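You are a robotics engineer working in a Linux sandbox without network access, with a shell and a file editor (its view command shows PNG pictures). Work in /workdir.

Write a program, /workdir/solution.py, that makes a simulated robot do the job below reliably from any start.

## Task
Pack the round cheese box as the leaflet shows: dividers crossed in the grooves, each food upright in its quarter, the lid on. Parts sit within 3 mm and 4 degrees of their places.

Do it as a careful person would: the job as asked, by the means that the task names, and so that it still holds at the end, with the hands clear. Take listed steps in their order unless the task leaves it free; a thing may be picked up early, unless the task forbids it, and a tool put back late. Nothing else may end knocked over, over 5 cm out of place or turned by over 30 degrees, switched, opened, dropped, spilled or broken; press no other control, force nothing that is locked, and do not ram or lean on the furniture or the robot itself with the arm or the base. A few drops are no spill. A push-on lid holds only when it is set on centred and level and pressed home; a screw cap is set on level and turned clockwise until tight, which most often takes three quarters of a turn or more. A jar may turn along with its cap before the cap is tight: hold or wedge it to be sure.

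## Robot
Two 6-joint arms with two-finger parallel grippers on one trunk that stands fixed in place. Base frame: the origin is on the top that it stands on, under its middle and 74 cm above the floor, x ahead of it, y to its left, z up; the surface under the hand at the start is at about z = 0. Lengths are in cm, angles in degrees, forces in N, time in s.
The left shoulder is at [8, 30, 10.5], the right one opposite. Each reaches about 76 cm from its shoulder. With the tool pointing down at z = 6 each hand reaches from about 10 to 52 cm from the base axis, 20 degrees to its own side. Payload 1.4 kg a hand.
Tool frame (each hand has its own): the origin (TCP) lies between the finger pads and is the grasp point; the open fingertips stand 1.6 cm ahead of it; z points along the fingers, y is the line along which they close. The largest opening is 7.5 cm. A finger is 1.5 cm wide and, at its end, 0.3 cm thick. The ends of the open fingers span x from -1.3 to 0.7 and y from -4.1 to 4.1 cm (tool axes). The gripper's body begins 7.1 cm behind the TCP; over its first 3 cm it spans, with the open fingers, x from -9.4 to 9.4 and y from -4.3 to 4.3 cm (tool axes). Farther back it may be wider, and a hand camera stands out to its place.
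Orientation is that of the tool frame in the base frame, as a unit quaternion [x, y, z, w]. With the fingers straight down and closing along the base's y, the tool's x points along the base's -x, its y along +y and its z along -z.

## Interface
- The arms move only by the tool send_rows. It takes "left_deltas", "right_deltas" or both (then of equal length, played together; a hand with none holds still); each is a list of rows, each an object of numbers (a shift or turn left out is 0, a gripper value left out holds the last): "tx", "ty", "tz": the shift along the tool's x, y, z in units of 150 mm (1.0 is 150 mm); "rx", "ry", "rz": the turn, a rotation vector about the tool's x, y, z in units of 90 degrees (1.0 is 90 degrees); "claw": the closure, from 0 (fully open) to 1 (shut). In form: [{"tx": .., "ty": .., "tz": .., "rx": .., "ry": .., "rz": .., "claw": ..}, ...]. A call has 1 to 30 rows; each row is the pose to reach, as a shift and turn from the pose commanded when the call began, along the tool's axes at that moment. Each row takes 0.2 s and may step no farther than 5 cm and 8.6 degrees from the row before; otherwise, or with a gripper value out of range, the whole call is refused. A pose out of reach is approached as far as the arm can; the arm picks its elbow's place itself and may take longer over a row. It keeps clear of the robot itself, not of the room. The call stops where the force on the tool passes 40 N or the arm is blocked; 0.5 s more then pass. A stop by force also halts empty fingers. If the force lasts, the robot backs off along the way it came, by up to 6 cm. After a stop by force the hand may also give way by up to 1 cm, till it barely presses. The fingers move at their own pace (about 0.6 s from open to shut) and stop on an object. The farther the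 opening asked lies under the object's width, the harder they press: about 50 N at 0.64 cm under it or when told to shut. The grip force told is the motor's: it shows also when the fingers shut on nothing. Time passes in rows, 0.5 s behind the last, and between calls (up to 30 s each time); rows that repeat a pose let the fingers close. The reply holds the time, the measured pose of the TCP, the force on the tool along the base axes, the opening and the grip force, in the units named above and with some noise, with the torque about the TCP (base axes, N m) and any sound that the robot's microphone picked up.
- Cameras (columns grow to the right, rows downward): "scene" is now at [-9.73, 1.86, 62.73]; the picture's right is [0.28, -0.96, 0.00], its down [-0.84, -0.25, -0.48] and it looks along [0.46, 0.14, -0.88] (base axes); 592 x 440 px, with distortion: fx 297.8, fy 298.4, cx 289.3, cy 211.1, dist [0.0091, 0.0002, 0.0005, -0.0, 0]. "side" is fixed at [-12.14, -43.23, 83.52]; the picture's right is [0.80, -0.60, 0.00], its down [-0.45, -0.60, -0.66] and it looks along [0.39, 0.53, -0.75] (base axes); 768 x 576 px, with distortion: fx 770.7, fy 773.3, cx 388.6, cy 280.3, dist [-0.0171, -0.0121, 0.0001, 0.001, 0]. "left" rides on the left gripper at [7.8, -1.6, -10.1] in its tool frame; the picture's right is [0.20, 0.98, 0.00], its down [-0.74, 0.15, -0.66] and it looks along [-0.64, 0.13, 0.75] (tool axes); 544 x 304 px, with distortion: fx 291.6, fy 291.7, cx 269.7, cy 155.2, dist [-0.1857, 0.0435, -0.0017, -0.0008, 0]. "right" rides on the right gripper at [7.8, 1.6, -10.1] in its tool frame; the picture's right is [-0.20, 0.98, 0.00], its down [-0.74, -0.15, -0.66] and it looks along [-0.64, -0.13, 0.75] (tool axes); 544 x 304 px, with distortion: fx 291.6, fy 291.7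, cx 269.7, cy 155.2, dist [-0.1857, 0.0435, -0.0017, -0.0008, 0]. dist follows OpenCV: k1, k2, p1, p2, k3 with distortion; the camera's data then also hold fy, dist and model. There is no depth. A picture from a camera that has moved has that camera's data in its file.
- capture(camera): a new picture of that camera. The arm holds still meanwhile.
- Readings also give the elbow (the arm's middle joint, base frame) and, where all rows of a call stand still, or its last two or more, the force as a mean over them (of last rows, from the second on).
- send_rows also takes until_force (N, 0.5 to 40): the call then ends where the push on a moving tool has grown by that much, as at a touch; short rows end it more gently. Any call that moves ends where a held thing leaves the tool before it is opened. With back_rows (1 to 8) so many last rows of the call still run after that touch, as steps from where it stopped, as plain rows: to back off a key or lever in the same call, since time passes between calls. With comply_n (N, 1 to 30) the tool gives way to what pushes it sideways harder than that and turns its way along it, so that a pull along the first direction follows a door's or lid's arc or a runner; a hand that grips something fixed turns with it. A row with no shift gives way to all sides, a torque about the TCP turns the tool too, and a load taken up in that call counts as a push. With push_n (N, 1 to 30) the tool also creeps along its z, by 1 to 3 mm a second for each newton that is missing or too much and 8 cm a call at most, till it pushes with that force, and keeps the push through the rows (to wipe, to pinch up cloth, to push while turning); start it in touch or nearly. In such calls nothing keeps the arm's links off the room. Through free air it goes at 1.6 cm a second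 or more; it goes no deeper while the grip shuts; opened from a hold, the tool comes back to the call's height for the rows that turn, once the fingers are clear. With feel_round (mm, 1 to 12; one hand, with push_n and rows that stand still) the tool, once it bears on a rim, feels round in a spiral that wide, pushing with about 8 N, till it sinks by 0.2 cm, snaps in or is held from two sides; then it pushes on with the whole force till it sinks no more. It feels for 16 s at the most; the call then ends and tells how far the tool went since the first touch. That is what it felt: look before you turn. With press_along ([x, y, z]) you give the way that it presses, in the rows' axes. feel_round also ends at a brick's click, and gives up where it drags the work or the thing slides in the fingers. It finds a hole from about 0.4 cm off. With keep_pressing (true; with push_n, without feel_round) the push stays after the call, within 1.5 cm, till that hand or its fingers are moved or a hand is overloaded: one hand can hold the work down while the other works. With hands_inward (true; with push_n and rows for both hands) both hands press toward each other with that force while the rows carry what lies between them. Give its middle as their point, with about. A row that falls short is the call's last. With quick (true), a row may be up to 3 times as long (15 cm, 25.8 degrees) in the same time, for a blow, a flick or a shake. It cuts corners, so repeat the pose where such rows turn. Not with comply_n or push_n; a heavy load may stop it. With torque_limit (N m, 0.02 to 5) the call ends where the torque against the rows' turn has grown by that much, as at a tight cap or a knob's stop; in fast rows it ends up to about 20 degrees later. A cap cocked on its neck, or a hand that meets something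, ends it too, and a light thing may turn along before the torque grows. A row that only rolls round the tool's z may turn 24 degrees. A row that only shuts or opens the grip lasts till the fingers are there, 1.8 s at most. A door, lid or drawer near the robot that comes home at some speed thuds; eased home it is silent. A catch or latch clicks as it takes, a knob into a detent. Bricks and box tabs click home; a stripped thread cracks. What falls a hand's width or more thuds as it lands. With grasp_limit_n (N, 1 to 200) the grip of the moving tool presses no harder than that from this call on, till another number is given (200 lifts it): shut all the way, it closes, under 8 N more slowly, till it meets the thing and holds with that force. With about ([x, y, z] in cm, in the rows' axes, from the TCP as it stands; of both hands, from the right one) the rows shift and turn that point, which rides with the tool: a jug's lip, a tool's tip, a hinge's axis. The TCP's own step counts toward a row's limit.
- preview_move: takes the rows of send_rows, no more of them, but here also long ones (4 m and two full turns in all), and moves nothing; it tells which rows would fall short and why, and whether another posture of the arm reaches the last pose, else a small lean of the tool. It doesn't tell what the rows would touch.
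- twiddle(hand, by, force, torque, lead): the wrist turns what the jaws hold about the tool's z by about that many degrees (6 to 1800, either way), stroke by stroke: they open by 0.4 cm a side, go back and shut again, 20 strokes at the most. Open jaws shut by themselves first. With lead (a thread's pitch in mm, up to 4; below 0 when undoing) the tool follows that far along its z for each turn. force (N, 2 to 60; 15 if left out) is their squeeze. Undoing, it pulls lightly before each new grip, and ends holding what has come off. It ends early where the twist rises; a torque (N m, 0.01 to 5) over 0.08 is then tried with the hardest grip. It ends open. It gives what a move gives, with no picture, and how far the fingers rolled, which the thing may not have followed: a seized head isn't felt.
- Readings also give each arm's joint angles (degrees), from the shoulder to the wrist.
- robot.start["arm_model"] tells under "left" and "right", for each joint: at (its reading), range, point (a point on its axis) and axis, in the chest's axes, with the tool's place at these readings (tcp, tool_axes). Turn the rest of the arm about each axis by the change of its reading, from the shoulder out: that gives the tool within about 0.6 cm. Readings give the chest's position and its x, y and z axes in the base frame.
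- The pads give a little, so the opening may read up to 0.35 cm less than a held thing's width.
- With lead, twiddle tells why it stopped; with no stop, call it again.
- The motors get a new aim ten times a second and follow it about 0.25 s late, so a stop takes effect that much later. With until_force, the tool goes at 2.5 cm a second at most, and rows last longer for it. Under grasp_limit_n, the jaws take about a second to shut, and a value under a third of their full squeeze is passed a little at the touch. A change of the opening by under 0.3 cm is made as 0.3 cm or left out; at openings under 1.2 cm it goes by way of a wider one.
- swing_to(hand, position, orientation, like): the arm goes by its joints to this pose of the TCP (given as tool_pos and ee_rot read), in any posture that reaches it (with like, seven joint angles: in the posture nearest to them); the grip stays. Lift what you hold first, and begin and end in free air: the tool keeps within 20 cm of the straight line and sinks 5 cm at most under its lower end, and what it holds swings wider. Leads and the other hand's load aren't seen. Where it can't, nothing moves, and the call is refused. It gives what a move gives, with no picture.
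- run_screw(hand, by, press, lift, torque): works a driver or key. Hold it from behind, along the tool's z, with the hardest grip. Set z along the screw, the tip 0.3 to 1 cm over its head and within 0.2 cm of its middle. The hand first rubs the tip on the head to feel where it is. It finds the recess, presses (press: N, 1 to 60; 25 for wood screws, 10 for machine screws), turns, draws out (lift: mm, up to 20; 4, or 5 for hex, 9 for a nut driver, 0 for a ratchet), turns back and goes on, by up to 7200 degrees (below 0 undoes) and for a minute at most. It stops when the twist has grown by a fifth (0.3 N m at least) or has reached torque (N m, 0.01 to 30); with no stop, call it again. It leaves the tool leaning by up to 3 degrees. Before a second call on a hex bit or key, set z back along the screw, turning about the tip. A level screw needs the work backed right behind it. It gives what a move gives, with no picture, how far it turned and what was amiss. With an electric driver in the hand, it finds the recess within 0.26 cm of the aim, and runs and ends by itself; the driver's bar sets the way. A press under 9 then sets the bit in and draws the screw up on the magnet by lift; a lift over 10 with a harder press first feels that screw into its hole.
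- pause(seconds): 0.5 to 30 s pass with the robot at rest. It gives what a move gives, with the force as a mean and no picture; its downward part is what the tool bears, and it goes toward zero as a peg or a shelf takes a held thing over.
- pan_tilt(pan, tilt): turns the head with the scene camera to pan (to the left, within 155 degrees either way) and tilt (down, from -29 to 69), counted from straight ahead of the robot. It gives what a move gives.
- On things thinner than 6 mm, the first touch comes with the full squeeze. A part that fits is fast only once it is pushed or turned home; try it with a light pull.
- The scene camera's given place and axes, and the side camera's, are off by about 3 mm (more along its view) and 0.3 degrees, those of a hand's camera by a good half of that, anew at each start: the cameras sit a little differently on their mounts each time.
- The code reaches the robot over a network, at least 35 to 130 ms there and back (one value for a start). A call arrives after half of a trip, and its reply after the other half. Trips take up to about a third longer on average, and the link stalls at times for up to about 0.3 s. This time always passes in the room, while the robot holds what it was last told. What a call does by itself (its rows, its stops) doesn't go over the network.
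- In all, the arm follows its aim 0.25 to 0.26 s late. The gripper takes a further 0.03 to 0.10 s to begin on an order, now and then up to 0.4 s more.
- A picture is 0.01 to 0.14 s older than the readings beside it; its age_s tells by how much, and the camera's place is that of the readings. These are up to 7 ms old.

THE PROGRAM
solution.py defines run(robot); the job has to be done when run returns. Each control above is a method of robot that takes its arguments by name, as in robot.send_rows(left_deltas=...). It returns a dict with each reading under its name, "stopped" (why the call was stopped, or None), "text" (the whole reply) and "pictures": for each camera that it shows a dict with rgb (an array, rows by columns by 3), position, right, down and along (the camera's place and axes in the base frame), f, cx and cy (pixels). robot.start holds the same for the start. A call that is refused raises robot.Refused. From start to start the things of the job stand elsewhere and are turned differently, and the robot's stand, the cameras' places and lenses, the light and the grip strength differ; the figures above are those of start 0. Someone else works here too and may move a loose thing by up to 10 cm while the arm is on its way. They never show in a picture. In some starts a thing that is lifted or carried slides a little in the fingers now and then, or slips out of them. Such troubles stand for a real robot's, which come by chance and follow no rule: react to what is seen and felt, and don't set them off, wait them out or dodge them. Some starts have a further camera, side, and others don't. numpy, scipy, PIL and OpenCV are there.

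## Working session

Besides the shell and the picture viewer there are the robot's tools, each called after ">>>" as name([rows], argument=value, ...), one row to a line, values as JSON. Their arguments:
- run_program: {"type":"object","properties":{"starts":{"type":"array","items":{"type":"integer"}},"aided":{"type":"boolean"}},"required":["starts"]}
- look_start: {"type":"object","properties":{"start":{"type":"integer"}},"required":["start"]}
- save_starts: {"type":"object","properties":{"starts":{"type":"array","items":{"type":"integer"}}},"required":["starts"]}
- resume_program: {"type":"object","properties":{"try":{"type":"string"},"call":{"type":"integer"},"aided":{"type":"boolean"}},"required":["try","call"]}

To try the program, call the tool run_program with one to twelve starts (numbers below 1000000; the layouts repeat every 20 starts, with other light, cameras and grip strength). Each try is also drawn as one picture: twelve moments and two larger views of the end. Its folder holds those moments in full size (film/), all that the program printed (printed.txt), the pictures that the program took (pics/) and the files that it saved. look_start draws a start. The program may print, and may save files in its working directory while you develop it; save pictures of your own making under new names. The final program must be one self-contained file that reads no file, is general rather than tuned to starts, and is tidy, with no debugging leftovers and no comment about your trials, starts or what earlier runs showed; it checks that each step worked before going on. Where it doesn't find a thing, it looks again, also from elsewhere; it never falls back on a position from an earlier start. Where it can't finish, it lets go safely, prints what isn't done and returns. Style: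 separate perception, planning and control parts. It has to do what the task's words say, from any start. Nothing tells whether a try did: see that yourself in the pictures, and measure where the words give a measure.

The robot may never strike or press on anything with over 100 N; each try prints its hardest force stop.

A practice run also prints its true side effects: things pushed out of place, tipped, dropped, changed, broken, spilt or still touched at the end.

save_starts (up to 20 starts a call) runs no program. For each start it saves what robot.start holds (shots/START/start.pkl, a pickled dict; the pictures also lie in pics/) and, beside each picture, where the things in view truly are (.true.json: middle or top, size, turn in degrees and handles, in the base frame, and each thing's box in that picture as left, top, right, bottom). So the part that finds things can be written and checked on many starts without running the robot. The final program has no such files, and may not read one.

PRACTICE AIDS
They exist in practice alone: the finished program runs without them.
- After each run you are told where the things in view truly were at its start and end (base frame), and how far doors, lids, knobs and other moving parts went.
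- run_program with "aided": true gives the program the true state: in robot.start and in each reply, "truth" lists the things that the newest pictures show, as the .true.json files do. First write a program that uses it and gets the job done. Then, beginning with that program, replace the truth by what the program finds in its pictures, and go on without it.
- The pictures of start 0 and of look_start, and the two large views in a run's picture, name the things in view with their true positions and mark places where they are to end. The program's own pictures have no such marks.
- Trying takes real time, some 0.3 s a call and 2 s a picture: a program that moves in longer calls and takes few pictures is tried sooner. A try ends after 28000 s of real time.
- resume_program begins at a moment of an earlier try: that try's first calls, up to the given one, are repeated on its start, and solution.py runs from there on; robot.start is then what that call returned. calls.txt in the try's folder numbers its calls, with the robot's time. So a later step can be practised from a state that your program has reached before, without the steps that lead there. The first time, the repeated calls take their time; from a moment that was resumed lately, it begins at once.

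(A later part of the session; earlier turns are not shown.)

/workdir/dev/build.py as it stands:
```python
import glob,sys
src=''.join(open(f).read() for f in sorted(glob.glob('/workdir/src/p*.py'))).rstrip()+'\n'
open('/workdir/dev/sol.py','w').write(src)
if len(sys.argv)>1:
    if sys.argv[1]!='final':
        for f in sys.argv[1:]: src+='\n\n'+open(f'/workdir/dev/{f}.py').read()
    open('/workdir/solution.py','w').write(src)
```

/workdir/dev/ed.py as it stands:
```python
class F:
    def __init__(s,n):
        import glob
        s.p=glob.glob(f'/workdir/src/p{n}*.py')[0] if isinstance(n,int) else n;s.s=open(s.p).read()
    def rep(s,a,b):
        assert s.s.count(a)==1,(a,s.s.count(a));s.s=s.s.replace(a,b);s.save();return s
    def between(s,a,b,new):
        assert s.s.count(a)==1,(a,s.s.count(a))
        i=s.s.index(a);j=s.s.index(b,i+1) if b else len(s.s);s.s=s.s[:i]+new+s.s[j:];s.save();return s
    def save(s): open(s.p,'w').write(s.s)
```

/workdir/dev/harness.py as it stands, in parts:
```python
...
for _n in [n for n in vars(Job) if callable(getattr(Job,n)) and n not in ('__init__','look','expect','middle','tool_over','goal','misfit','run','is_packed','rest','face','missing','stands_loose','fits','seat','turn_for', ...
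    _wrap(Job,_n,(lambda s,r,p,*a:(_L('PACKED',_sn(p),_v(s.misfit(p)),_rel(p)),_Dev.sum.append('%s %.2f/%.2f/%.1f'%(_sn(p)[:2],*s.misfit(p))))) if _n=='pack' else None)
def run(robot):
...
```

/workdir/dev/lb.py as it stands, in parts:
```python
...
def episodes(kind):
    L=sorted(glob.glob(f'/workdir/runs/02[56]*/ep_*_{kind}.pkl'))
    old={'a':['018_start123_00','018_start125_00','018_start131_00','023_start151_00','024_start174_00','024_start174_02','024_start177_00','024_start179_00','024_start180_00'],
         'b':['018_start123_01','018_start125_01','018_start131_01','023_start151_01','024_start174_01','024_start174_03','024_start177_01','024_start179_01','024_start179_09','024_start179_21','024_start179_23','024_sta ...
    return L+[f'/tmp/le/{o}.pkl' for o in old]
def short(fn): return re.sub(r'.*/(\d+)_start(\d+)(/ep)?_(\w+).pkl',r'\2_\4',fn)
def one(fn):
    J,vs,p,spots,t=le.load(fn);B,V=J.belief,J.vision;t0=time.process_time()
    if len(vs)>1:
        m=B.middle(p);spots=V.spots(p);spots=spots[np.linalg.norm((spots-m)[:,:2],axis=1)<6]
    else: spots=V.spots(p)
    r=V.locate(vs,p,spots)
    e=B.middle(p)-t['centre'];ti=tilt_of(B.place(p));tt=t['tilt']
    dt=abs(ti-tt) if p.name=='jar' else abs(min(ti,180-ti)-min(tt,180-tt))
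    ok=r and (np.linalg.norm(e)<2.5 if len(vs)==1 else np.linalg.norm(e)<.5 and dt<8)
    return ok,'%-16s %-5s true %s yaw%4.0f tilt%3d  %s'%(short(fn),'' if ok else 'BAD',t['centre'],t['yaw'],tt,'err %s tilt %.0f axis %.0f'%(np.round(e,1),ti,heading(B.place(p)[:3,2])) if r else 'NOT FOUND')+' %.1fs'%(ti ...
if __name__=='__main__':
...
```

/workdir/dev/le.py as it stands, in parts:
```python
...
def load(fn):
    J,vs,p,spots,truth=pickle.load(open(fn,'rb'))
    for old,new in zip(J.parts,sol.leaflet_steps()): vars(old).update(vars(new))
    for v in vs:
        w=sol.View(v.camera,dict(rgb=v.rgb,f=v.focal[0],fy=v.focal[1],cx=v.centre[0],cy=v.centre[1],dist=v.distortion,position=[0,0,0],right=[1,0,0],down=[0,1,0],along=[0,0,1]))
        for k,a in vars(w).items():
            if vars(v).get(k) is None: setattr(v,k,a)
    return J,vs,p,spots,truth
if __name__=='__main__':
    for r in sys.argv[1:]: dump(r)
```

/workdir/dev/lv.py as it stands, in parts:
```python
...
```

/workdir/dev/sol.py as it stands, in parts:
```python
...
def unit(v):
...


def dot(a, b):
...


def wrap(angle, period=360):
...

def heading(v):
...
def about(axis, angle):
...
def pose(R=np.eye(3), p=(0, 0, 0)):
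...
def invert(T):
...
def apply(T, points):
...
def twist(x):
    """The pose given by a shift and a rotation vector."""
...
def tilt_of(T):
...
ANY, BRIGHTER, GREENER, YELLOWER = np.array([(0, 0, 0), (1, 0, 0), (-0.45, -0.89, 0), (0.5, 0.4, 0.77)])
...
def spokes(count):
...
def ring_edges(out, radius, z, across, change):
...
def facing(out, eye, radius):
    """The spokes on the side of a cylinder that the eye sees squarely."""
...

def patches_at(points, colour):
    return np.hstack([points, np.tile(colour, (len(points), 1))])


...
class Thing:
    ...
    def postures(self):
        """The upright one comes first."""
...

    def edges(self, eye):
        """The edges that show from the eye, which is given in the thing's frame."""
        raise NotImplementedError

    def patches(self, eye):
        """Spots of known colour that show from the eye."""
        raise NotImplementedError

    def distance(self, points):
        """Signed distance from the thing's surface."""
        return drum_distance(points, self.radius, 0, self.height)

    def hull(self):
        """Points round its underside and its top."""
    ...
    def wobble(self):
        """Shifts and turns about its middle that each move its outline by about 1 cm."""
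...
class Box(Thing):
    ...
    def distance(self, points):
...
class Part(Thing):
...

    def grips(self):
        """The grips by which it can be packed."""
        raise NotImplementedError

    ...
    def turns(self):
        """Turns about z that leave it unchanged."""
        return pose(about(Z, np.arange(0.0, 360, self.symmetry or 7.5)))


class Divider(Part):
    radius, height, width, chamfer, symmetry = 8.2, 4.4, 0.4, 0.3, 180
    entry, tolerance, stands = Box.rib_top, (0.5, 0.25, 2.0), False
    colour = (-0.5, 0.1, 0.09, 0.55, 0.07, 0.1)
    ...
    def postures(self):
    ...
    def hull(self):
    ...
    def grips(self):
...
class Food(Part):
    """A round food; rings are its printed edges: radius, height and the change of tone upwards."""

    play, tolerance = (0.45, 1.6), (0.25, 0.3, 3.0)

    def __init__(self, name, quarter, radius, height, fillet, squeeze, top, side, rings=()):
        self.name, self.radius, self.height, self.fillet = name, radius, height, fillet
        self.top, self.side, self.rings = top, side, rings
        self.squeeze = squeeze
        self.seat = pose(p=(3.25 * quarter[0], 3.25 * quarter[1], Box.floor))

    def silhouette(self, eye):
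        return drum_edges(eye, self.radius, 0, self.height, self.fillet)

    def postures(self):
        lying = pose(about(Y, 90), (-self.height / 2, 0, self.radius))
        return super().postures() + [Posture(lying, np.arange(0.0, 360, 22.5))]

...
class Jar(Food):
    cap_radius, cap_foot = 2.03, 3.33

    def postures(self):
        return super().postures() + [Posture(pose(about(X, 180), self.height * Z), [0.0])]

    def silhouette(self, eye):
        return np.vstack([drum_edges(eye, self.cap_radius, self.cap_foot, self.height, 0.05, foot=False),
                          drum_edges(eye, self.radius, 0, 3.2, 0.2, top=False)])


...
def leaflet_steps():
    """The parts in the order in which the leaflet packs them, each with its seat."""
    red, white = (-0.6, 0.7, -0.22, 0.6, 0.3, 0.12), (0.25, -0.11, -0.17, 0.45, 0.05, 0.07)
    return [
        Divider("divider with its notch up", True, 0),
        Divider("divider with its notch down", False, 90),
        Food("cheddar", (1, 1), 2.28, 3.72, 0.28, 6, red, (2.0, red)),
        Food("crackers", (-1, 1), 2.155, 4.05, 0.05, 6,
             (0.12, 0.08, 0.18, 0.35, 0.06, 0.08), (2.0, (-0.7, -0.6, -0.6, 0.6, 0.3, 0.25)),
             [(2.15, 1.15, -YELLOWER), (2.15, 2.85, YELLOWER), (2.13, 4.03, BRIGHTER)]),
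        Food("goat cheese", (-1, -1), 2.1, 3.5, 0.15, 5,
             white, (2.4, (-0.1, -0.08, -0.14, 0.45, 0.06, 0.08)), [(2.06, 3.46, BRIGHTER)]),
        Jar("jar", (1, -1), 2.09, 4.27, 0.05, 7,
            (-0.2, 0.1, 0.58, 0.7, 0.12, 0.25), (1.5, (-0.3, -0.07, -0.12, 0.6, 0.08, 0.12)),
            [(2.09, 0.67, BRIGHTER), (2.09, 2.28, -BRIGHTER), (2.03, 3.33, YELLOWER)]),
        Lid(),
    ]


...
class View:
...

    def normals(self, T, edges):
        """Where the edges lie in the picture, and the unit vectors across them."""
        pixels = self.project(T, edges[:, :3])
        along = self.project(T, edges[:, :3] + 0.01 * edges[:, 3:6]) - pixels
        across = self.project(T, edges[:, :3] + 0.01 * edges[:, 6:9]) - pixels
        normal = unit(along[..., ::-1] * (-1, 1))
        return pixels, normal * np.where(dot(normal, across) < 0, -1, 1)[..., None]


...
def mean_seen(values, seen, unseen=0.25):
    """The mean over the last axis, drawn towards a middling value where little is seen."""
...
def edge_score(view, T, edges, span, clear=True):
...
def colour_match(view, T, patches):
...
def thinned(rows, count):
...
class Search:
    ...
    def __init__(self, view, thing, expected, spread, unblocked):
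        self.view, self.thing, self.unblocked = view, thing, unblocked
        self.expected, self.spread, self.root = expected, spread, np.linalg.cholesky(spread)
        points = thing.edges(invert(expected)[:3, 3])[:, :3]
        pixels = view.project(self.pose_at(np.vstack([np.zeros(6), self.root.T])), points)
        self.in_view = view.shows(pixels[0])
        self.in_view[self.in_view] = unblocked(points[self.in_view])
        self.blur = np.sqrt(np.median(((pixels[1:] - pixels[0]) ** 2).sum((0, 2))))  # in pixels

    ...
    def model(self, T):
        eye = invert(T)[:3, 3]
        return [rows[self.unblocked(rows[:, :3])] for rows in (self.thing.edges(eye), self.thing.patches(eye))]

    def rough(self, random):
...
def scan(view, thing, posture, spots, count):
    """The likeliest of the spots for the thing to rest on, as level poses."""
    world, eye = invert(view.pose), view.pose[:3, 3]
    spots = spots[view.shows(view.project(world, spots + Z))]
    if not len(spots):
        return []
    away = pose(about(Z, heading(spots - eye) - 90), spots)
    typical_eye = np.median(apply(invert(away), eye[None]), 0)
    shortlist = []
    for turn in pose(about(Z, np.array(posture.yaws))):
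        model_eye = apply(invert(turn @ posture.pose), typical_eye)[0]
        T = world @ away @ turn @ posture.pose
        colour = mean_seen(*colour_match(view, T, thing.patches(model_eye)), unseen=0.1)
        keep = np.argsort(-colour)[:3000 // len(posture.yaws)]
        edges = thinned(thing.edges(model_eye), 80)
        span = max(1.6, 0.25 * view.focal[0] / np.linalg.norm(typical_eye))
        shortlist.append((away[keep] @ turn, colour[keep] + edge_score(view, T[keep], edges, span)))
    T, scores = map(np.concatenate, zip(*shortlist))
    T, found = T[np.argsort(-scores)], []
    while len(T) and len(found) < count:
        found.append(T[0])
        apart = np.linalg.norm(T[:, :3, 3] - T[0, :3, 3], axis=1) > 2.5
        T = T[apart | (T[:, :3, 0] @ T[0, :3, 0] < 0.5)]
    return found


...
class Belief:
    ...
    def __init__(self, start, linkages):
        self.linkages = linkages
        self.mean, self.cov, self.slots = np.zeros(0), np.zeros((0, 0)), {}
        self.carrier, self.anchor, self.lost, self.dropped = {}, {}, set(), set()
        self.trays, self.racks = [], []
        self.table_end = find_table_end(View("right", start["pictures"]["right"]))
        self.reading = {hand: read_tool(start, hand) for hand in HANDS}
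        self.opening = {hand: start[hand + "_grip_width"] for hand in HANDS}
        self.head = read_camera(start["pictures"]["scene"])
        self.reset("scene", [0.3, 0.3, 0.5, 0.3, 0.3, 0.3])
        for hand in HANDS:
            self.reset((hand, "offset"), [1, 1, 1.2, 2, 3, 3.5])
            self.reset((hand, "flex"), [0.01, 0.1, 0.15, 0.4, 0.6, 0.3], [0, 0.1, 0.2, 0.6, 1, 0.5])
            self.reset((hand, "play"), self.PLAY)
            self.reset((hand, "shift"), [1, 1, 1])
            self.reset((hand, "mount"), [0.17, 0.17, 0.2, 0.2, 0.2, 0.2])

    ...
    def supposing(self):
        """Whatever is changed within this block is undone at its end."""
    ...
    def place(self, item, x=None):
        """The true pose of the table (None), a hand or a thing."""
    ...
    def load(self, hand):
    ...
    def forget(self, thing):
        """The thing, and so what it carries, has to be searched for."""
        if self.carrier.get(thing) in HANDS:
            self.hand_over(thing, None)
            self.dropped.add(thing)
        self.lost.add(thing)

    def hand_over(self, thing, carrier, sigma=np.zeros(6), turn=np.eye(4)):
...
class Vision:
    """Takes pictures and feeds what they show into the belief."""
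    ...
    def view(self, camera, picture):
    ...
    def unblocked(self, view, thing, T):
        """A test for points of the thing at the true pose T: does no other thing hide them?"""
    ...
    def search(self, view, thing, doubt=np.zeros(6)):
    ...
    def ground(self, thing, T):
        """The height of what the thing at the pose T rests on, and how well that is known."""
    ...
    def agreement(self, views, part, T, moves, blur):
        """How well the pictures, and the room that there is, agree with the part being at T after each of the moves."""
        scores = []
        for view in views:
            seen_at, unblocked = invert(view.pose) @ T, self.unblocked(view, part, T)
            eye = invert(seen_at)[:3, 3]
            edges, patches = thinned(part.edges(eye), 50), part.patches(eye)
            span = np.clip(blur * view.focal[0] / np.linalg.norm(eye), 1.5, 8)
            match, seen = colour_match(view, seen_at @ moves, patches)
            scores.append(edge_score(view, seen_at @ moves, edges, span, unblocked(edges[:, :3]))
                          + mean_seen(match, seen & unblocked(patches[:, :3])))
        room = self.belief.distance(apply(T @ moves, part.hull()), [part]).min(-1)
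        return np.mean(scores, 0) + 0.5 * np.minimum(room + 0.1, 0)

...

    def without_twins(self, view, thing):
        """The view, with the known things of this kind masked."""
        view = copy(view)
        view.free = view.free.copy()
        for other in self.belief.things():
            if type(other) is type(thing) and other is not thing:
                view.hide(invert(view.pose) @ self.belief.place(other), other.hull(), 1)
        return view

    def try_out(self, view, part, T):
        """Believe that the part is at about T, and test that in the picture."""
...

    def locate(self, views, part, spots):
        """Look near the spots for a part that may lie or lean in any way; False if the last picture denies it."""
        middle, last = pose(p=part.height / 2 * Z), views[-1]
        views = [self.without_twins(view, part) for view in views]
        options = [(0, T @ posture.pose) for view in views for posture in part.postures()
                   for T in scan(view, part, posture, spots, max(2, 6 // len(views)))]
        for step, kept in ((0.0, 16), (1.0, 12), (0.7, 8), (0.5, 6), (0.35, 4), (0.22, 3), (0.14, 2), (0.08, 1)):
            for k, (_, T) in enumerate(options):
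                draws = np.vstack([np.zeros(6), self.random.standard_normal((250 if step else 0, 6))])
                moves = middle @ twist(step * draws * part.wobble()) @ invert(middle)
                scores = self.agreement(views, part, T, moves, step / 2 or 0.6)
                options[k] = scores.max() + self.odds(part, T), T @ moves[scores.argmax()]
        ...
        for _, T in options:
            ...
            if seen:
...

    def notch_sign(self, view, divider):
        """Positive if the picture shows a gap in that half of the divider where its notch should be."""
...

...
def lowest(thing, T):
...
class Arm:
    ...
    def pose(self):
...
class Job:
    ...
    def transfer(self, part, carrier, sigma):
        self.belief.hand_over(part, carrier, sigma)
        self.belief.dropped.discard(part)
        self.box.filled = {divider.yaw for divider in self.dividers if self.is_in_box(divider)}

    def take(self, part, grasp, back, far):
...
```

```bash
cd /workdir/dev; python - <<'E'
from ed import F
m=F(1)
m.rep('''        """Spots of known colour that show from the eye."""
        raise NotImplementedError
''','''        """Spots of known colour that show from the eye."""
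        raise NotImplementedError

    def looks(self, eye, up):
        """Its edges and patches, when the direction up in its frame points at the ceiling."""
        return self.edges(eye), self.patches(eye)
''')
m.rep('''def patches_at(points, colour):
    return np.hstack([points, np.tile(colour, (len(points), 1))])
''','''def patches_at(points, colour, light=0.0):
    """light is how much more they face the ceiling than they do when the thing stands upright."""
    rows = np.hstack([points, np.tile(colour, (len(points), 1))])
    rows[:, 3] += 0.35 * light
    return rows
''')
m.between('''    def edges(self, eye):
        near = facing(spokes(40), eye, self.radius)''','''    def grips(self):
        shift, depth''','''    def end_looks(self, eye, up, end):
        """The rim and the face of the end with this normal."""
        middle, near = (Z + end) * self.height / 2, facing(spokes(40), eye, self.radius)
        shade, inset = (end - near) @ up, 0.3 * self.fillet
        rim = ring_edges(near, self.radius - inset, middle[2] - inset * end[2], end, np.outer(np.sign(shade), BRIGHTER))
        face = patches_at(spokes(8) * (self.radius - 0.7) + middle, self.top, end @ up - 1)
        return rim[(np.abs(shade) > 0.4) & self.shows_rim], face

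    def looks(self, eye, up):
        near, around = facing(spokes(40), eye, self.radius), facing(spokes(12), eye, self.radius)
        z, colour = self.side
        rows = [(np.vstack([self.silhouette(eye), *(ring_edges(near, r, z, Z, change) for r, z, change in self.rings)]),
                 patches_at(around * self.radius + z * Z, colour, around @ up))]
        rows += [self.end_looks(eye, up, end) for end in self.plain_ends
                 if eye @ end > (end[2] > 0) * self.height + 2]
        return map(np.vstack, zip(*rows))

''')
m.rep('''    play, tolerance = (0.45, 1.6), (0.25, 0.3, 3.0)

    def __init__(self, name, quarter, radius, height, fillet, squeeze, top, side, rings=()):
        self.name, self.radius, self.height, self.fillet = name, radius, height, fillet
        self.top, self.side, self.rings = top, side, rings
''','''    play, tolerance = (0.45, 1.6), (0.25, 0.3, 3.0)
    plain_ends = (Z, -Z)

    def __init__(self, name, quarter, radius, height, fillet, squeeze, top, side, rings=(), shows_rim=False):
        self.name, self.radius, self.height, self.fillet = name, radius, height, fillet
        self.top, self.side, self.rings, self.shows_rim = top, side, rings, shows_rim
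''')
m.rep('''    cap_radius, cap_foot = 2.03, 3.33
''','''    cap_radius, cap_foot, plain_ends = 2.03, 3.33, (Z,)
''')
m.rep("[(2.15, 1.15, -YELLOWER), (2.15, 2.85, YELLOWER), (2.13, 4.03, BRIGHTER)]),","[(2.15, 1.15, -YELLOWER), (2.15, 2.85, YELLOWER)], shows_rim=True),")
m.rep("[(2.06, 3.46, BRIGHTER)]),","shows_rim=True),")
p=F(2)
p.rep("        points = thing.edges(invert(expected)[:3, 3])[:, :3]\n","        points = view.looks(thing, expected)[0][:, :3]\n")
p.rep('''        eye = invert(T)[:3, 3]
        return [rows[self.unblocked(rows[:, :3])] for rows in (self.thing.edges(eye), self.thing.patches(eye))]
''','''        return [rows[self.unblocked(rows[:, :3])] for rows in self.view.looks(self.thing, T)]
''')
p.rep('''    def normals(self, T, edges):''','''    def looks(self, thing, T):
        """The edges and patches of the thing at the pose T in the camera's frame."""
        return tuple(thing.looks(invert(T)[:3, 3], (self.pose @ T)[2, :3]))

    def normals(self, T, edges):''')
p.rep('''        model_eye = apply(invert(turn @ posture.pose), typical_eye)[0]
        T = world @ away @ turn @ posture.pose
        colour = mean_seen(*colour_match(view, T, thing.patches(model_eye)), unseen=0.1)
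        keep = np.argsort(-colour)[:3000 // len(posture.yaws)]
        edges = thinned(thing.edges(model_eye), 80)
        span = max(1.6, 0.25 * view.focal[0] / np.linalg.norm(typical_eye))
        shortlist.append((away[keep] @ turn, colour[keep] + edge_score(view, T[keep], edges, span)))
''','''        edges, patches = thing.looks(apply(invert(turn @ posture.pose), typical_eye)[0], posture.pose[2, :3])
        T = world @ away @ turn @ posture.pose
        colour = mean_seen(*colour_match(view, T, patches), unseen=0.1)
        keep = np.argsort(-colour)[:3000 // len(posture.yaws)]
        span = max(1.6, 0.25 * view.focal[0] / np.linalg.norm(typical_eye))
        shortlist.append((away[keep] @ turn, colour[keep] + edge_score(view, T[keep], thinned(edges, 80), span)))
''')
p.rep('''            eye = invert(seen_at)[:3, 3]
            edges, patches = thinned(part.edges(eye), 50), part.patches(eye)
            span = np.clip(blur * view.focal[0] / np.linalg.norm(eye), 1.5, 8)
''','''            edges, patches = view.looks(part, seen_at)
            edges, span = thinned(edges, 50), np.clip(blur * view.focal[0] / np.linalg.norm(seen_at[:3, 3]), 1.5, 8)
''')
E
python build.py; python - <<'E'
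from ed import F
b=F('lb.py')
b.rep("    ok=r and (np.linalg.norm(e)<2.5 if len(vs)==1 else np.linalg.norm(e)<.5 and dt<8)","""    if 60<tt<120 and 60<ti<120: dt=max(dt,abs(wrap(heading(B.place(p)[:3,2])-t['yaw']-90,180)) if abs(tt-90)<3 else 0)
    ok=r and (np.linalg.norm(e)<2.5 if len(vs)==1 else np.linalg.norm(e)<1.2 and dt<6)
    T=B.place(p);sc=V.agreement(vs,p,T,np.eye(4)[None],.04)[0]""")
b.rep("+' %.1fs'%(time.process_time()-t0)","+' score %.2f %.1fs'%(sc,time.process_time()-t0)")
E
export OMP_NUM_THREADS=1 OPENBLAS_NUM_THREADS=1; python lb.py b 'goat|179_\d'; python lb.py b;  python lb.py a
```

```text
179_goat_b             true [26.2, 0.8, 2.2] yaw -95 tilt  0  err [-0.1  0.2 -0. ] tilt 0 axis 73 score 1.57 2.5s
154_goat_b             true [24.9, -19.2, 2.4] yaw  93 tilt 91  err [0.4 0.  0.1] tilt 87 axis 6 score 1.54 2.3s
167_goat_b       BAD   true [22.0, -2.1, 2.4] yaw  84 tilt 91  err [-0.  -0.2  0.1] tilt 88 axis 0 score 1.59 2.3s
168_goat_b             true [29.7, -26.2, 2.5] yaw-104 tilt 12  err [ 0.1 -0.  -0. ] tilt 12 axis 89 score 1.69 2.5s
170_goat_b             true [30.0, -20.8, 2.2] yaw -98 tilt  0  err [ 0.4  0.  -0. ] tilt 0 axis 86 score 1.57 2.4s
172_goat_b             true [20.6, -5.9, 2.4] yaw 120 tilt 91  err [ 0.6 -0.2  0. ] tilt 87 axis 32 score 1.67 2.4s
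173_goat_b             true [17.0, -10.3, 2.2] yaw-116 tilt  0  err [ 0.2  0.6 -0.1] tilt 0 axis 25 score 1.58 2.3s
175_goat_b             true [34.8, -23.0, 2.4] yaw  39 tilt 91  err [0.1 0.2 0. ] tilt 88 axis -54 score 1.51 2.4s
176_goat_b             true [35.0, -21.0, 2.2] yaw-155 tilt  0  err [ 0.2  0.1 -0.1] tilt 0 axis 47 score 1.51 2.2s
181_goat_b             true [33.0, -21.4, 2.2] yaw -74 tilt  0  err [ 0.  -0.2 -0.1] tilt 0 axis -14 score 1.69 1.2s
179_01           BAD   true [31.9, 3.6, 2.5] yaw -65 tilt 91  err [-0.1  0.2 -0.4] tilt 29 axis 120 score 1.33 2.4s
179_09           BAD   true [31.9, 3.6, 2.5] yaw -65 tilt 91  err [-0.2  0.3 -0.6] tilt 14 axis 58 score 1.29 2.2s
179_21           BAD   true [31.9, 3.6, 2.5] yaw -65 tilt 91  err [-0.1  0.1 -0.2] tilt 25 axis 96 score 1.41 2.3s
179_23           BAD   true [31.9, 3.6, 2.5] yaw -65 tilt 91  err [-0.1  0.1 -0.4] tilt 15 axis 48 score 1.38 2.2s
179_25           BAD   true [31.9, 3.6, 2.5] yaw -65 tilt 91  err [-0.2 -0.1 -0.1] tilt 54 axis 53 score 1.42 2.4s
9 of 15
167_cheddar_b    BAD   true [17.9, 7.2, 2.6] yaw  50 tilt 91  err [ 0.2 -0.2 -0. ] tilt 18 axis -154 score 1.62 1.9s
167_goat_b       BAD   true [22.0, -2.1, 2.4] yaw  84 tilt 91  err [-0.  -0.2  0.1] tilt 88 axis 0 score 1.59 2.1s
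172_cheddar_b    BAD   true [12.7, -1.7, 2.6] yaw-169 tilt 91  err [ 0.5 -0.3 -0. ] tilt 20 axis -6 score 1.61 2.1s
175_cheddar_b    BAD   true [33.3, -18.8, 2.6] yaw 131 tilt 91  err [ 0.1  0.3 -0. ] tilt 94 axis 31 score 1.64 2.1s
179_01           BAD   true [31.9, 3.6, 2.5] yaw -65 tilt 91  err [-0.1  0.2 -0.4] tilt 29 axis 120 score 1.33 2.4s
179_09           BAD   true [31.9, 3.6, 2.5] yaw -65 tilt 91  err [-0.2  0.3 -0.6] tilt 14 axis 58 score 1.29 2.2s
179_21           BAD   true [31.9, 3.6, 2.5] yaw -65 tilt 91  err [-0.1  0.1 -0.2] tilt 25 axis 96 score 1.41 2.3s
179_23           BAD   true [31.9, 3.6, 2.5] yaw -65 tilt 91  err [-0.1  0.1 -0.4] tilt 15 axis 48 score 1.38 2.3s
179_25           BAD   true [31.9, 3.6, 2.5] yaw -65 tilt 91  err [-0.2 -0.1 -0.1] tilt 54 axis 53 score 1.42 2.4s
46 of 55
51 of 51
```

```bash
cd /workdir/dev; cat > lt.py <<'E'
"score at the true pose, refined locally"
import le,lb,sol,numpy as np,sys,cv2,re
from sol import *
def truepose(J,vs,p,t,blur=.04):
    V=J.vision;mid=pose(p=p.height/2*Z);best=None
    for s in (90,-90):
        T=pose(about(Z,t['yaw']+s)@about(Y,t['tilt']),t['centre'])@invert(mid)
        for step in (.5,.3,.2,.1,.06):
            d=V.random.standard_normal((400,6))*step*np.r_[1,1,1,6,6,0];d[0]=0
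            mv=mid@twist(d)@invert(mid);sc=V.agreement(vs,p,T,mv,max(step/2,blur));T=T@mv[sc.argmax()]
        if best is None or sc.max()>best[0]: best=sc.max(),T
    return best
def parts(V,vs,p,T,blur=.04):
    out=[]
    for v in vs:
        S=invert(v.pose)@T;e,pa=v.looks(p,S);m,seen=colour_match(v,S,pa)
        out.append('%.2f/%.2f'%(edge_score(v,S,e,1.5),mean_seen(m,seen)))
    return ' '.join(out)
if __name__=='__main__':
  for fn in lb.episodes('b'):
    if not re.search(sys.argv[1],lb.short(fn)): continue
    J,vs,p,spots,t=le.load(fn);B,V=J.belief,J.vision;sc,T=truepose(J,vs,p,t)
    print(lb.short(fn),'true %.2f'%sc,np.round(p.middle(T)-t['centre'],1),'tilt %.0f'%tilt_of(T),parts(V,vs,p,T))
    m=B.middle(p);spots=V.spots(p);spots=spots[np.linalg.norm((spots-m)[:,:2],axis=1)<6]
    V.locate(vs,p,spots);T=B.place(p);print('   found %.2f'%V.agreement(vs,p,T,np.eye(4)[None],.04)[0],'tilt %.0f'%tilt_of(T),parts(V,vs,p,T))
E
python lt.py '167_ched|172_ched|175_ched|179_01|179_21|179_25'; python lv.py '179_01|179_21|167_ched|172_ched'
```

```text
167_cheddar_b true 1.59 [-0.2 -0.3  0.4] tilt 94 1.00/0.72 0.85/0.70 0.78/0.71 0.72/0.77 0.85/0.60
   found 1.63 tilt 22 1.00/0.79 0.65/0.75 0.79/0.77 0.89/0.82 0.63/0.73
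172_cheddar_b true 1.72 [ 0.4 -0.2 -0.1] tilt 95 1.00/0.77 0.99/0.60 1.00/0.81 1.00/0.87 1.00/0.59
   found 1.60 tilt 18 0.93/0.71 0.86/0.61 0.91/0.85 0.81/0.79 0.89/0.63
175_cheddar_b true 1.67 [0.1 0.2 0.1] tilt 88 1.00/0.66 1.00/0.76 0.89/0.57 1.00/0.72 1.00/0.70
   found 1.65 tilt 93 1.00/0.64 1.00/0.69 0.91/0.56 1.00/0.72 1.00/0.67
179_01 true 1.45 [-0.1  0.2 -0. ] tilt 90 0.83/0.67 0.65/0.85 0.69/0.61 0.64/0.59 0.88/0.86
   found 1.38 tilt 89 0.82/0.69 0.66/0.83 0.51/0.62 0.49/0.58 0.88/0.84
179_21 true 1.44 [-0.1  0.2 -0. ] tilt 89 0.84/0.69 0.77/0.82 0.49/0.67 0.56/0.68 0.87/0.81
   found 1.28 tilt 0 0.83/0.76 0.47/0.83 0.37/0.77 0.35/0.82 0.37/0.86
179_25 true 1.37 [-0.   0.2  0. ] tilt 93 0.83/0.67 0.66/0.69 0.58/0.60 0.59/0.68 0.87/0.68
   found 1.27 tilt 0 0.83/0.75 0.45/0.80 0.39/0.75 0.33/0.83 0.47/0.77
```

View /workdir/dev/m0.png

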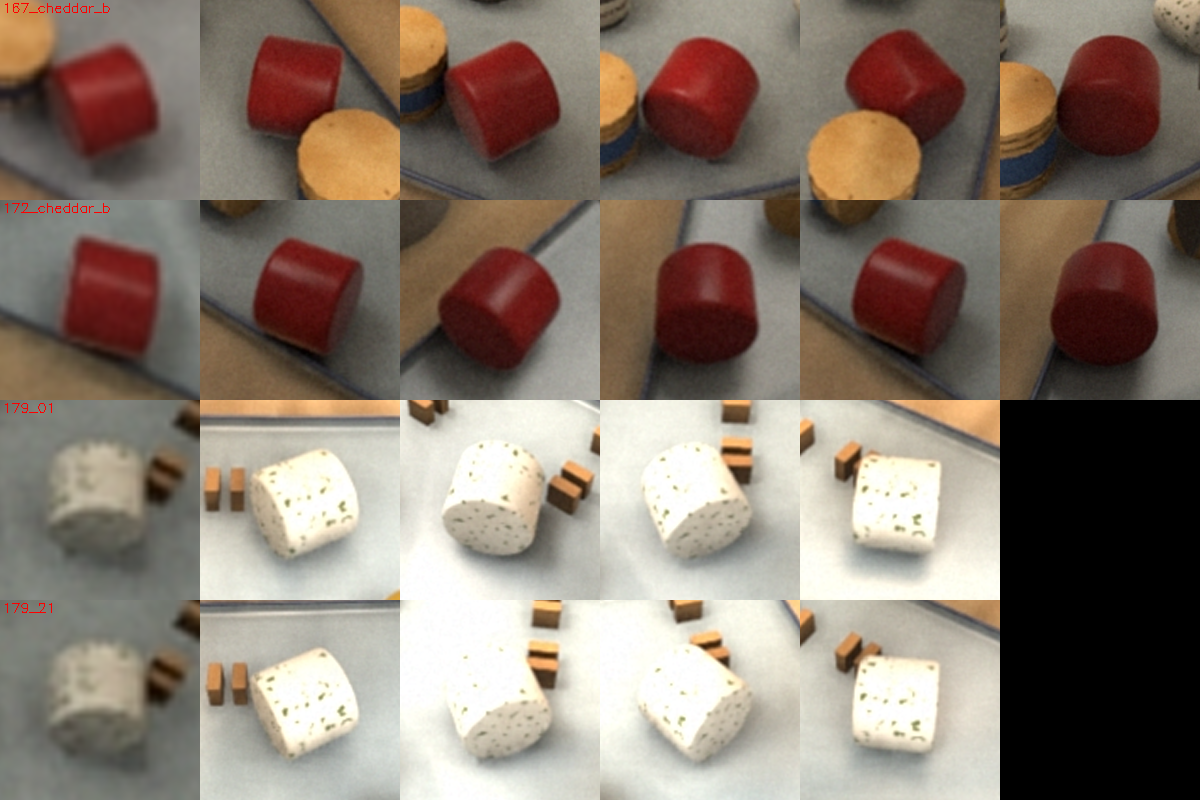

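```bash
cd /workdir/dev; python - <<'E'
from ed import F
m=F(1)
m.rep('''        """Turns about z that leave it unchanged."""
        return pose(about(Z, np.arange(0.0, 360, self.symmetry or 7.5)))
''','''        """Turns about z that leave it unchanged."""
        return pose(about(Z, np.arange(0.0, 360, self.symmetry or 7.5)))

    def lookalikes(self, T):
        """Other poses in which it has much the same outline as at T."""
        return []
''')
m.rep('''    def end_looks(self, eye, up, end):''','''    def lookalikes(self, T):
        turns = [about(Z, yaw) @ about(Y, tilt) for tilt, count in zip(range(0, 181, 30), (1, 6, 12, 16, 12, 6, 1))
                 for yaw in np.linspace(0, 360, count, endpoint=False)]
        return list(pose(turns, self.middle(T)) @ pose(p=-self.height / 2 * Z))

    def end_looks(self, eye, up, end):''')
p=F(2)
p.between("        room = self.belief.distance(apply(T @ moves, part.hull()), [part]).min(-1)","    def without_twins",'''        hull = apply(T @ moves, part.hull())
        z, z_sigma = self.ground(part, T)
        room = np.minimum(self.belief.distance(hull, [part]), hull[..., 2] - z + z_sigma).min(-1)
        return np.mean(scores, 0) + 0.5 * np.minimum(room + 0.1, 0)

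    def odds(self, part, T):
        """What speaks for poses besides the pictures. A part that has toppled points away from where it was."""
        middle, axis = part.middle(T), T[..., :3, 2]
        way = (middle - self.belief.lost_at[part]) * (1, 1, 0)
        at_rest = np.abs(wrap(np.degrees(np.arccos(np.clip(axis[..., 2], -1, 1))), 90)) < 5
        errors = sum(np.linalg.norm(point - middle, axis=-1) < 3 for other, point in self.mistaken if other is part)
        return 0.04 * at_rest + 0.03 * dot(unit(way) + Z, axis) - 0.008 * np.linalg.norm(way, axis=-1) - 0.25 * errors

''')
p.between("    def locate(self, views, part, spots):","    def notch_sign",'''    def sharpen(self, views, part, poses, rounds):
        """Improve the poses by sampling round them; each round is a step in cm, and how many to keep, best first."""
        middle = pose(p=part.height / 2 * Z)
        for step, kept in rounds:
            options = []
            for T in poses:
                draws = np.vstack([np.zeros(6), self.random.standard_normal((250 if step else 0, 6))])
                moves = middle @ twist(step * draws * part.wobble()) @ invert(middle)
                scores = self.agreement(views, part, T, moves, step / 2 or 0.6) + self.odds(part, T @ moves)
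                options.append((scores.max(), T @ moves[scores.argmax()]))
            poses = [T for _, T in sorted(options, key=lambda option: -option[0])[:kept]]
        return poses

    def locate(self, views, part, spots):
        """Look near the spots for a part that may lie or lean in any way; False if the last picture denies it."""
        last, views = views[-1], [self.without_twins(view, part) for view in views]
        poses = [T @ posture.pose for view in views for posture in part.postures()
                 for T in scan(view, part, posture, spots, max(2, 6 // len(views)))]
        poses = self.sharpen(views, part, poses, ((0.0, 16), (1.0, 12), (0.7, 8), (0.5, 6), (0.35, 4), (0.22, 3)))
        poses += part.lookalikes(poses[0]) if poses else []
        for T in self.sharpen(views, part, poses, ((0.22, 12), (0.18, 6), (0.14, 3), (0.08, 1))):
            with self.belief.supposing():
                seen = self.try_out(last, part, T)
            if seen:
                self.try_out(last, part, T)
                return True
        return False

''')
p.rep("+ mean_seen(match, seen & unblocked(patches[:, :3])))","+ np.minimum(mean_seen(match, seen & unblocked(patches[:, :3])), 0.65))")
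p.rep("        self.trays, self.racks = [], []\n","        self.lost_at = {}  # where each thing was when it was lost, until it is held again\n        self.trays, self.racks = [], []\n")
p.rep('''            self.dropped.add(thing)
        self.lost.add(thing)''','''            self.dropped.add(thing)
        self.lost_at.setdefault(thing, self.middle(thing))
        self.lost.add(thing)''')
j=F(5)
j.rep("        self.belief.dropped.discard(part)\n","        self.belief.dropped.discard(part)\n        self.belief.lost_at.pop(part, None)\n")
l=F('le.py')
l.rep("    return J,vs,p,spots,truth","    if not hasattr(J.belief,'lost_at'): J.belief.lost_at={p:J.belief.middle(p)}\n    return J,vs,p,spots,truth")
b=F('lb.py')
b.rep("dt<6","dt<11")
b.rep("    r=V.locate(vs,p,spots)","    V.mistaken=[];r=V.locate(vs,p,spots)")
b.rep("'024_start180_01']}","'024_start180_01']+['024_start179_%02d'%k for k in (3,5,7,11,13,15,17,19)]}")
E
python build.py; export OMP_NUM_THREADS=1 OPENBLAS_NUM_THREADS=1; python lb.py b all | grep -E "BAD|179_|of|tilt ?[1-7]. "|cut -c1-130;  python lb.py a
```

```text
179_cheddar_b          true [19.6, 2.1, 2.3] yaw -92 tilt  0  err [-0.1  0.1 -0. ] tilt 0 axis 28 score 1.63 4.2s
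179_crackers_b         true [18.4, 11.2, 2.5] yaw-118 tilt 90  err [-0.2  0.2  0.1] tilt 90 axis 152 score 1.58 4.5s
179_goat_b             true [26.2, 0.8, 2.2] yaw -95 tilt  0  err [-0.1  0.2 -0. ] tilt 0 axis 73 score 1.45 4.8s
179_jar_b              true [30.3, 6.8, 2.6] yaw -74 tilt  0  err [-0.   0.2 -0.1] tilt 0 axis 40 score 1.53 5.0s
154_cheddar_b    BAD   true [21.1, -15.6, 3.1] yaw -97 tilt 49  NOT FOUND score 1.20 4.4s
168_cheddar_b          true [20.9, -21.7, 2.6] yaw-119 tilt 11  err [ 0.2 -0.1 -0.3] tilt 0 axis 7 score 1.59 4.6s
168_goat_b             true [29.7, -26.2, 2.5] yaw-104 tilt 12  err [ 0.1 -0.   0. ] tilt 12 axis 88 score 1.56 4.9s
170_crackers_b         true [21.5, -13.8, 2.9] yaw 126 tilt 79  err [ 0.3 -0.   0.1] tilt 79 axis 151 score 1.54 4.4s
179_01                 true [31.9, 3.6, 2.5] yaw -65 tilt 91  err [-0.1  0.2  0. ] tilt 86 axis -158 score 1.32 5.1s
179_09                 true [31.9, 3.6, 2.5] yaw -65 tilt 91  err [ 0.   0.2 -0.1] tilt 90 axis 27 score 1.35 4.8s
179_21                 true [31.9, 3.6, 2.5] yaw -65 tilt 91  err [ 0.   0.1 -0.1] tilt 90 axis 25 score 1.36 4.9s
179_23                 true [31.9, 3.6, 2.5] yaw -65 tilt 91  err [ 0.   0.2 -0.1] tilt 88 axis 26 score 1.27 5.0s
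179_25                 true [31.9, 3.6, 2.5] yaw -65 tilt 91  err [ 0.1  0.2 -0.1] tilt 87 axis 29 score 1.28 5.1s
179_03           BAD   true [31.9, 3.6, 2.5] yaw -65 tilt 91  err [11.5 10.6  0.2] tilt 47 axis 2 score 0.90 5.1s
179_05           BAD   true [31.9, 3.6, 2.5] yaw -65 tilt 91  err [11.4 11.8  0.7] tilt 49 axis 3 score 0.84 5.2s
179_07                 true [31.9, 3.6, 2.5] yaw -65 tilt 91  err [-0.1  0.2 -0.1] tilt 83 axis -158 score 1.18 5.1s
179_11                 true [31.9, 3.6, 2.5] yaw -65 tilt 91  err [-0.1  0.2 -0.3] tilt 89 axis -156 score 1.24 5.1s
179_13                 true [31.9, 3.6, 2.5] yaw -65 tilt 91  err [-0.   0.2 -0.1] tilt 89 axis -155 score 1.26 5.3s
179_15           BAD   true [31.9, 3.6, 2.5] yaw -65 tilt 91  NOT FOUND score 0.75 4.9s
179_17           BAD   true [31.9, 3.6, 2.5] yaw -65 tilt 91  NOT FOUND score 0.91 4.9s
179_19           BAD   true [31.9, 3.6, 2.5] yaw -65 tilt 91  err [ 0.1  0.2 -0.4] tilt 0 axis 105 score 1.06 5.2s
57 of 63
179_jar_a        BAD   true [30.3, 6.8, 2.6] yaw -74 tilt  0  err [-1.1  0.1  2.4] tilt 32 axis -175 score 1.48 2.2s
175_crackers_a   BAD   true [26.3, -6.6, 2.5] yaw  34 tilt 90  err [-1.3  0.4  2.2] tilt 94 axis 120 score 1.63 2.2s
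176_cheddar_a    BAD   true [23.9, -20.2, 2.3] yaw-123 tilt  0  err [-1.4  1.2  3.1] tilt 84 axis -131 score 1.65 2.0s
179_00           BAD   true [31.9, 3.6, 2.5] yaw -65 tilt 91  err [-2.  -0.3  2.4] tilt 22 axis 62 score 1.54 1.8s
47 of 51
```

```bash
cd /workdir/dev; cat > dbg.py <<'E'
import le,lb,lt,sol,numpy as np,sys,cv2,re
from sol import *
for fn in lb.episodes('b'):
    if not re.search(sys.argv[1],lb.short(fn)): continue
    J,vs,p,spots,t=le.load(fn);B,V=J.belief,J.vision
    sh=Vision.sharpen
    def s2(s,views,part,poses,rounds):
        r=sh(s,views,part,poses,rounds)
        for T in r: print('  %.2f odds %.2f'%(V.agreement(views,p,T,np.eye(4)[None],.04)[0],V.odds(p,T)),np.round(p.middle(T)-t['centre'],1),'tilt %.0f ax %.0f'%(tilt_of(T),heading(T[:3,2])),'room %.2f'%B.distance(apply(T,p.hull()),[p]).min(),'low %.2f'%lowest(p,T),V.ground(p,T))
        return r
    Vision.sharpen=s2
    m=B.middle(p);spots=V.spots(p);spots=spots[np.linalg.norm((spots-m)[:,:2],axis=1)<6]
    print(V.locate(vs,p,spots));Vision.sharpen=sh
E
python dbg.py 154_ched; python lv.py '154_ched|168_ched|170_crack|168_goat'
```

```text
  1.55 odds 0.02 [ 0.3  0.1 -0.4] tilt 91 ax 9 room 0.65 low 0.35 (0.4, 0.03)
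  1.49 odds 0.06 [ 0.3  0.1 -0.4] tilt 86 ax -159 room 0.61 low 0.31 (0.4, 0.03)
  1.52 odds 0.02 [ 0.2  0.  -0.2] tilt 77 ax -162 room 0.57 low 0.27 (0.4, 0.03)
  1.56 odds 0.05 [ 0.2  0.2 -0.4] tilt 87 ax -170 room 0.65 low 0.35 (0.4, 0.03)
False
```

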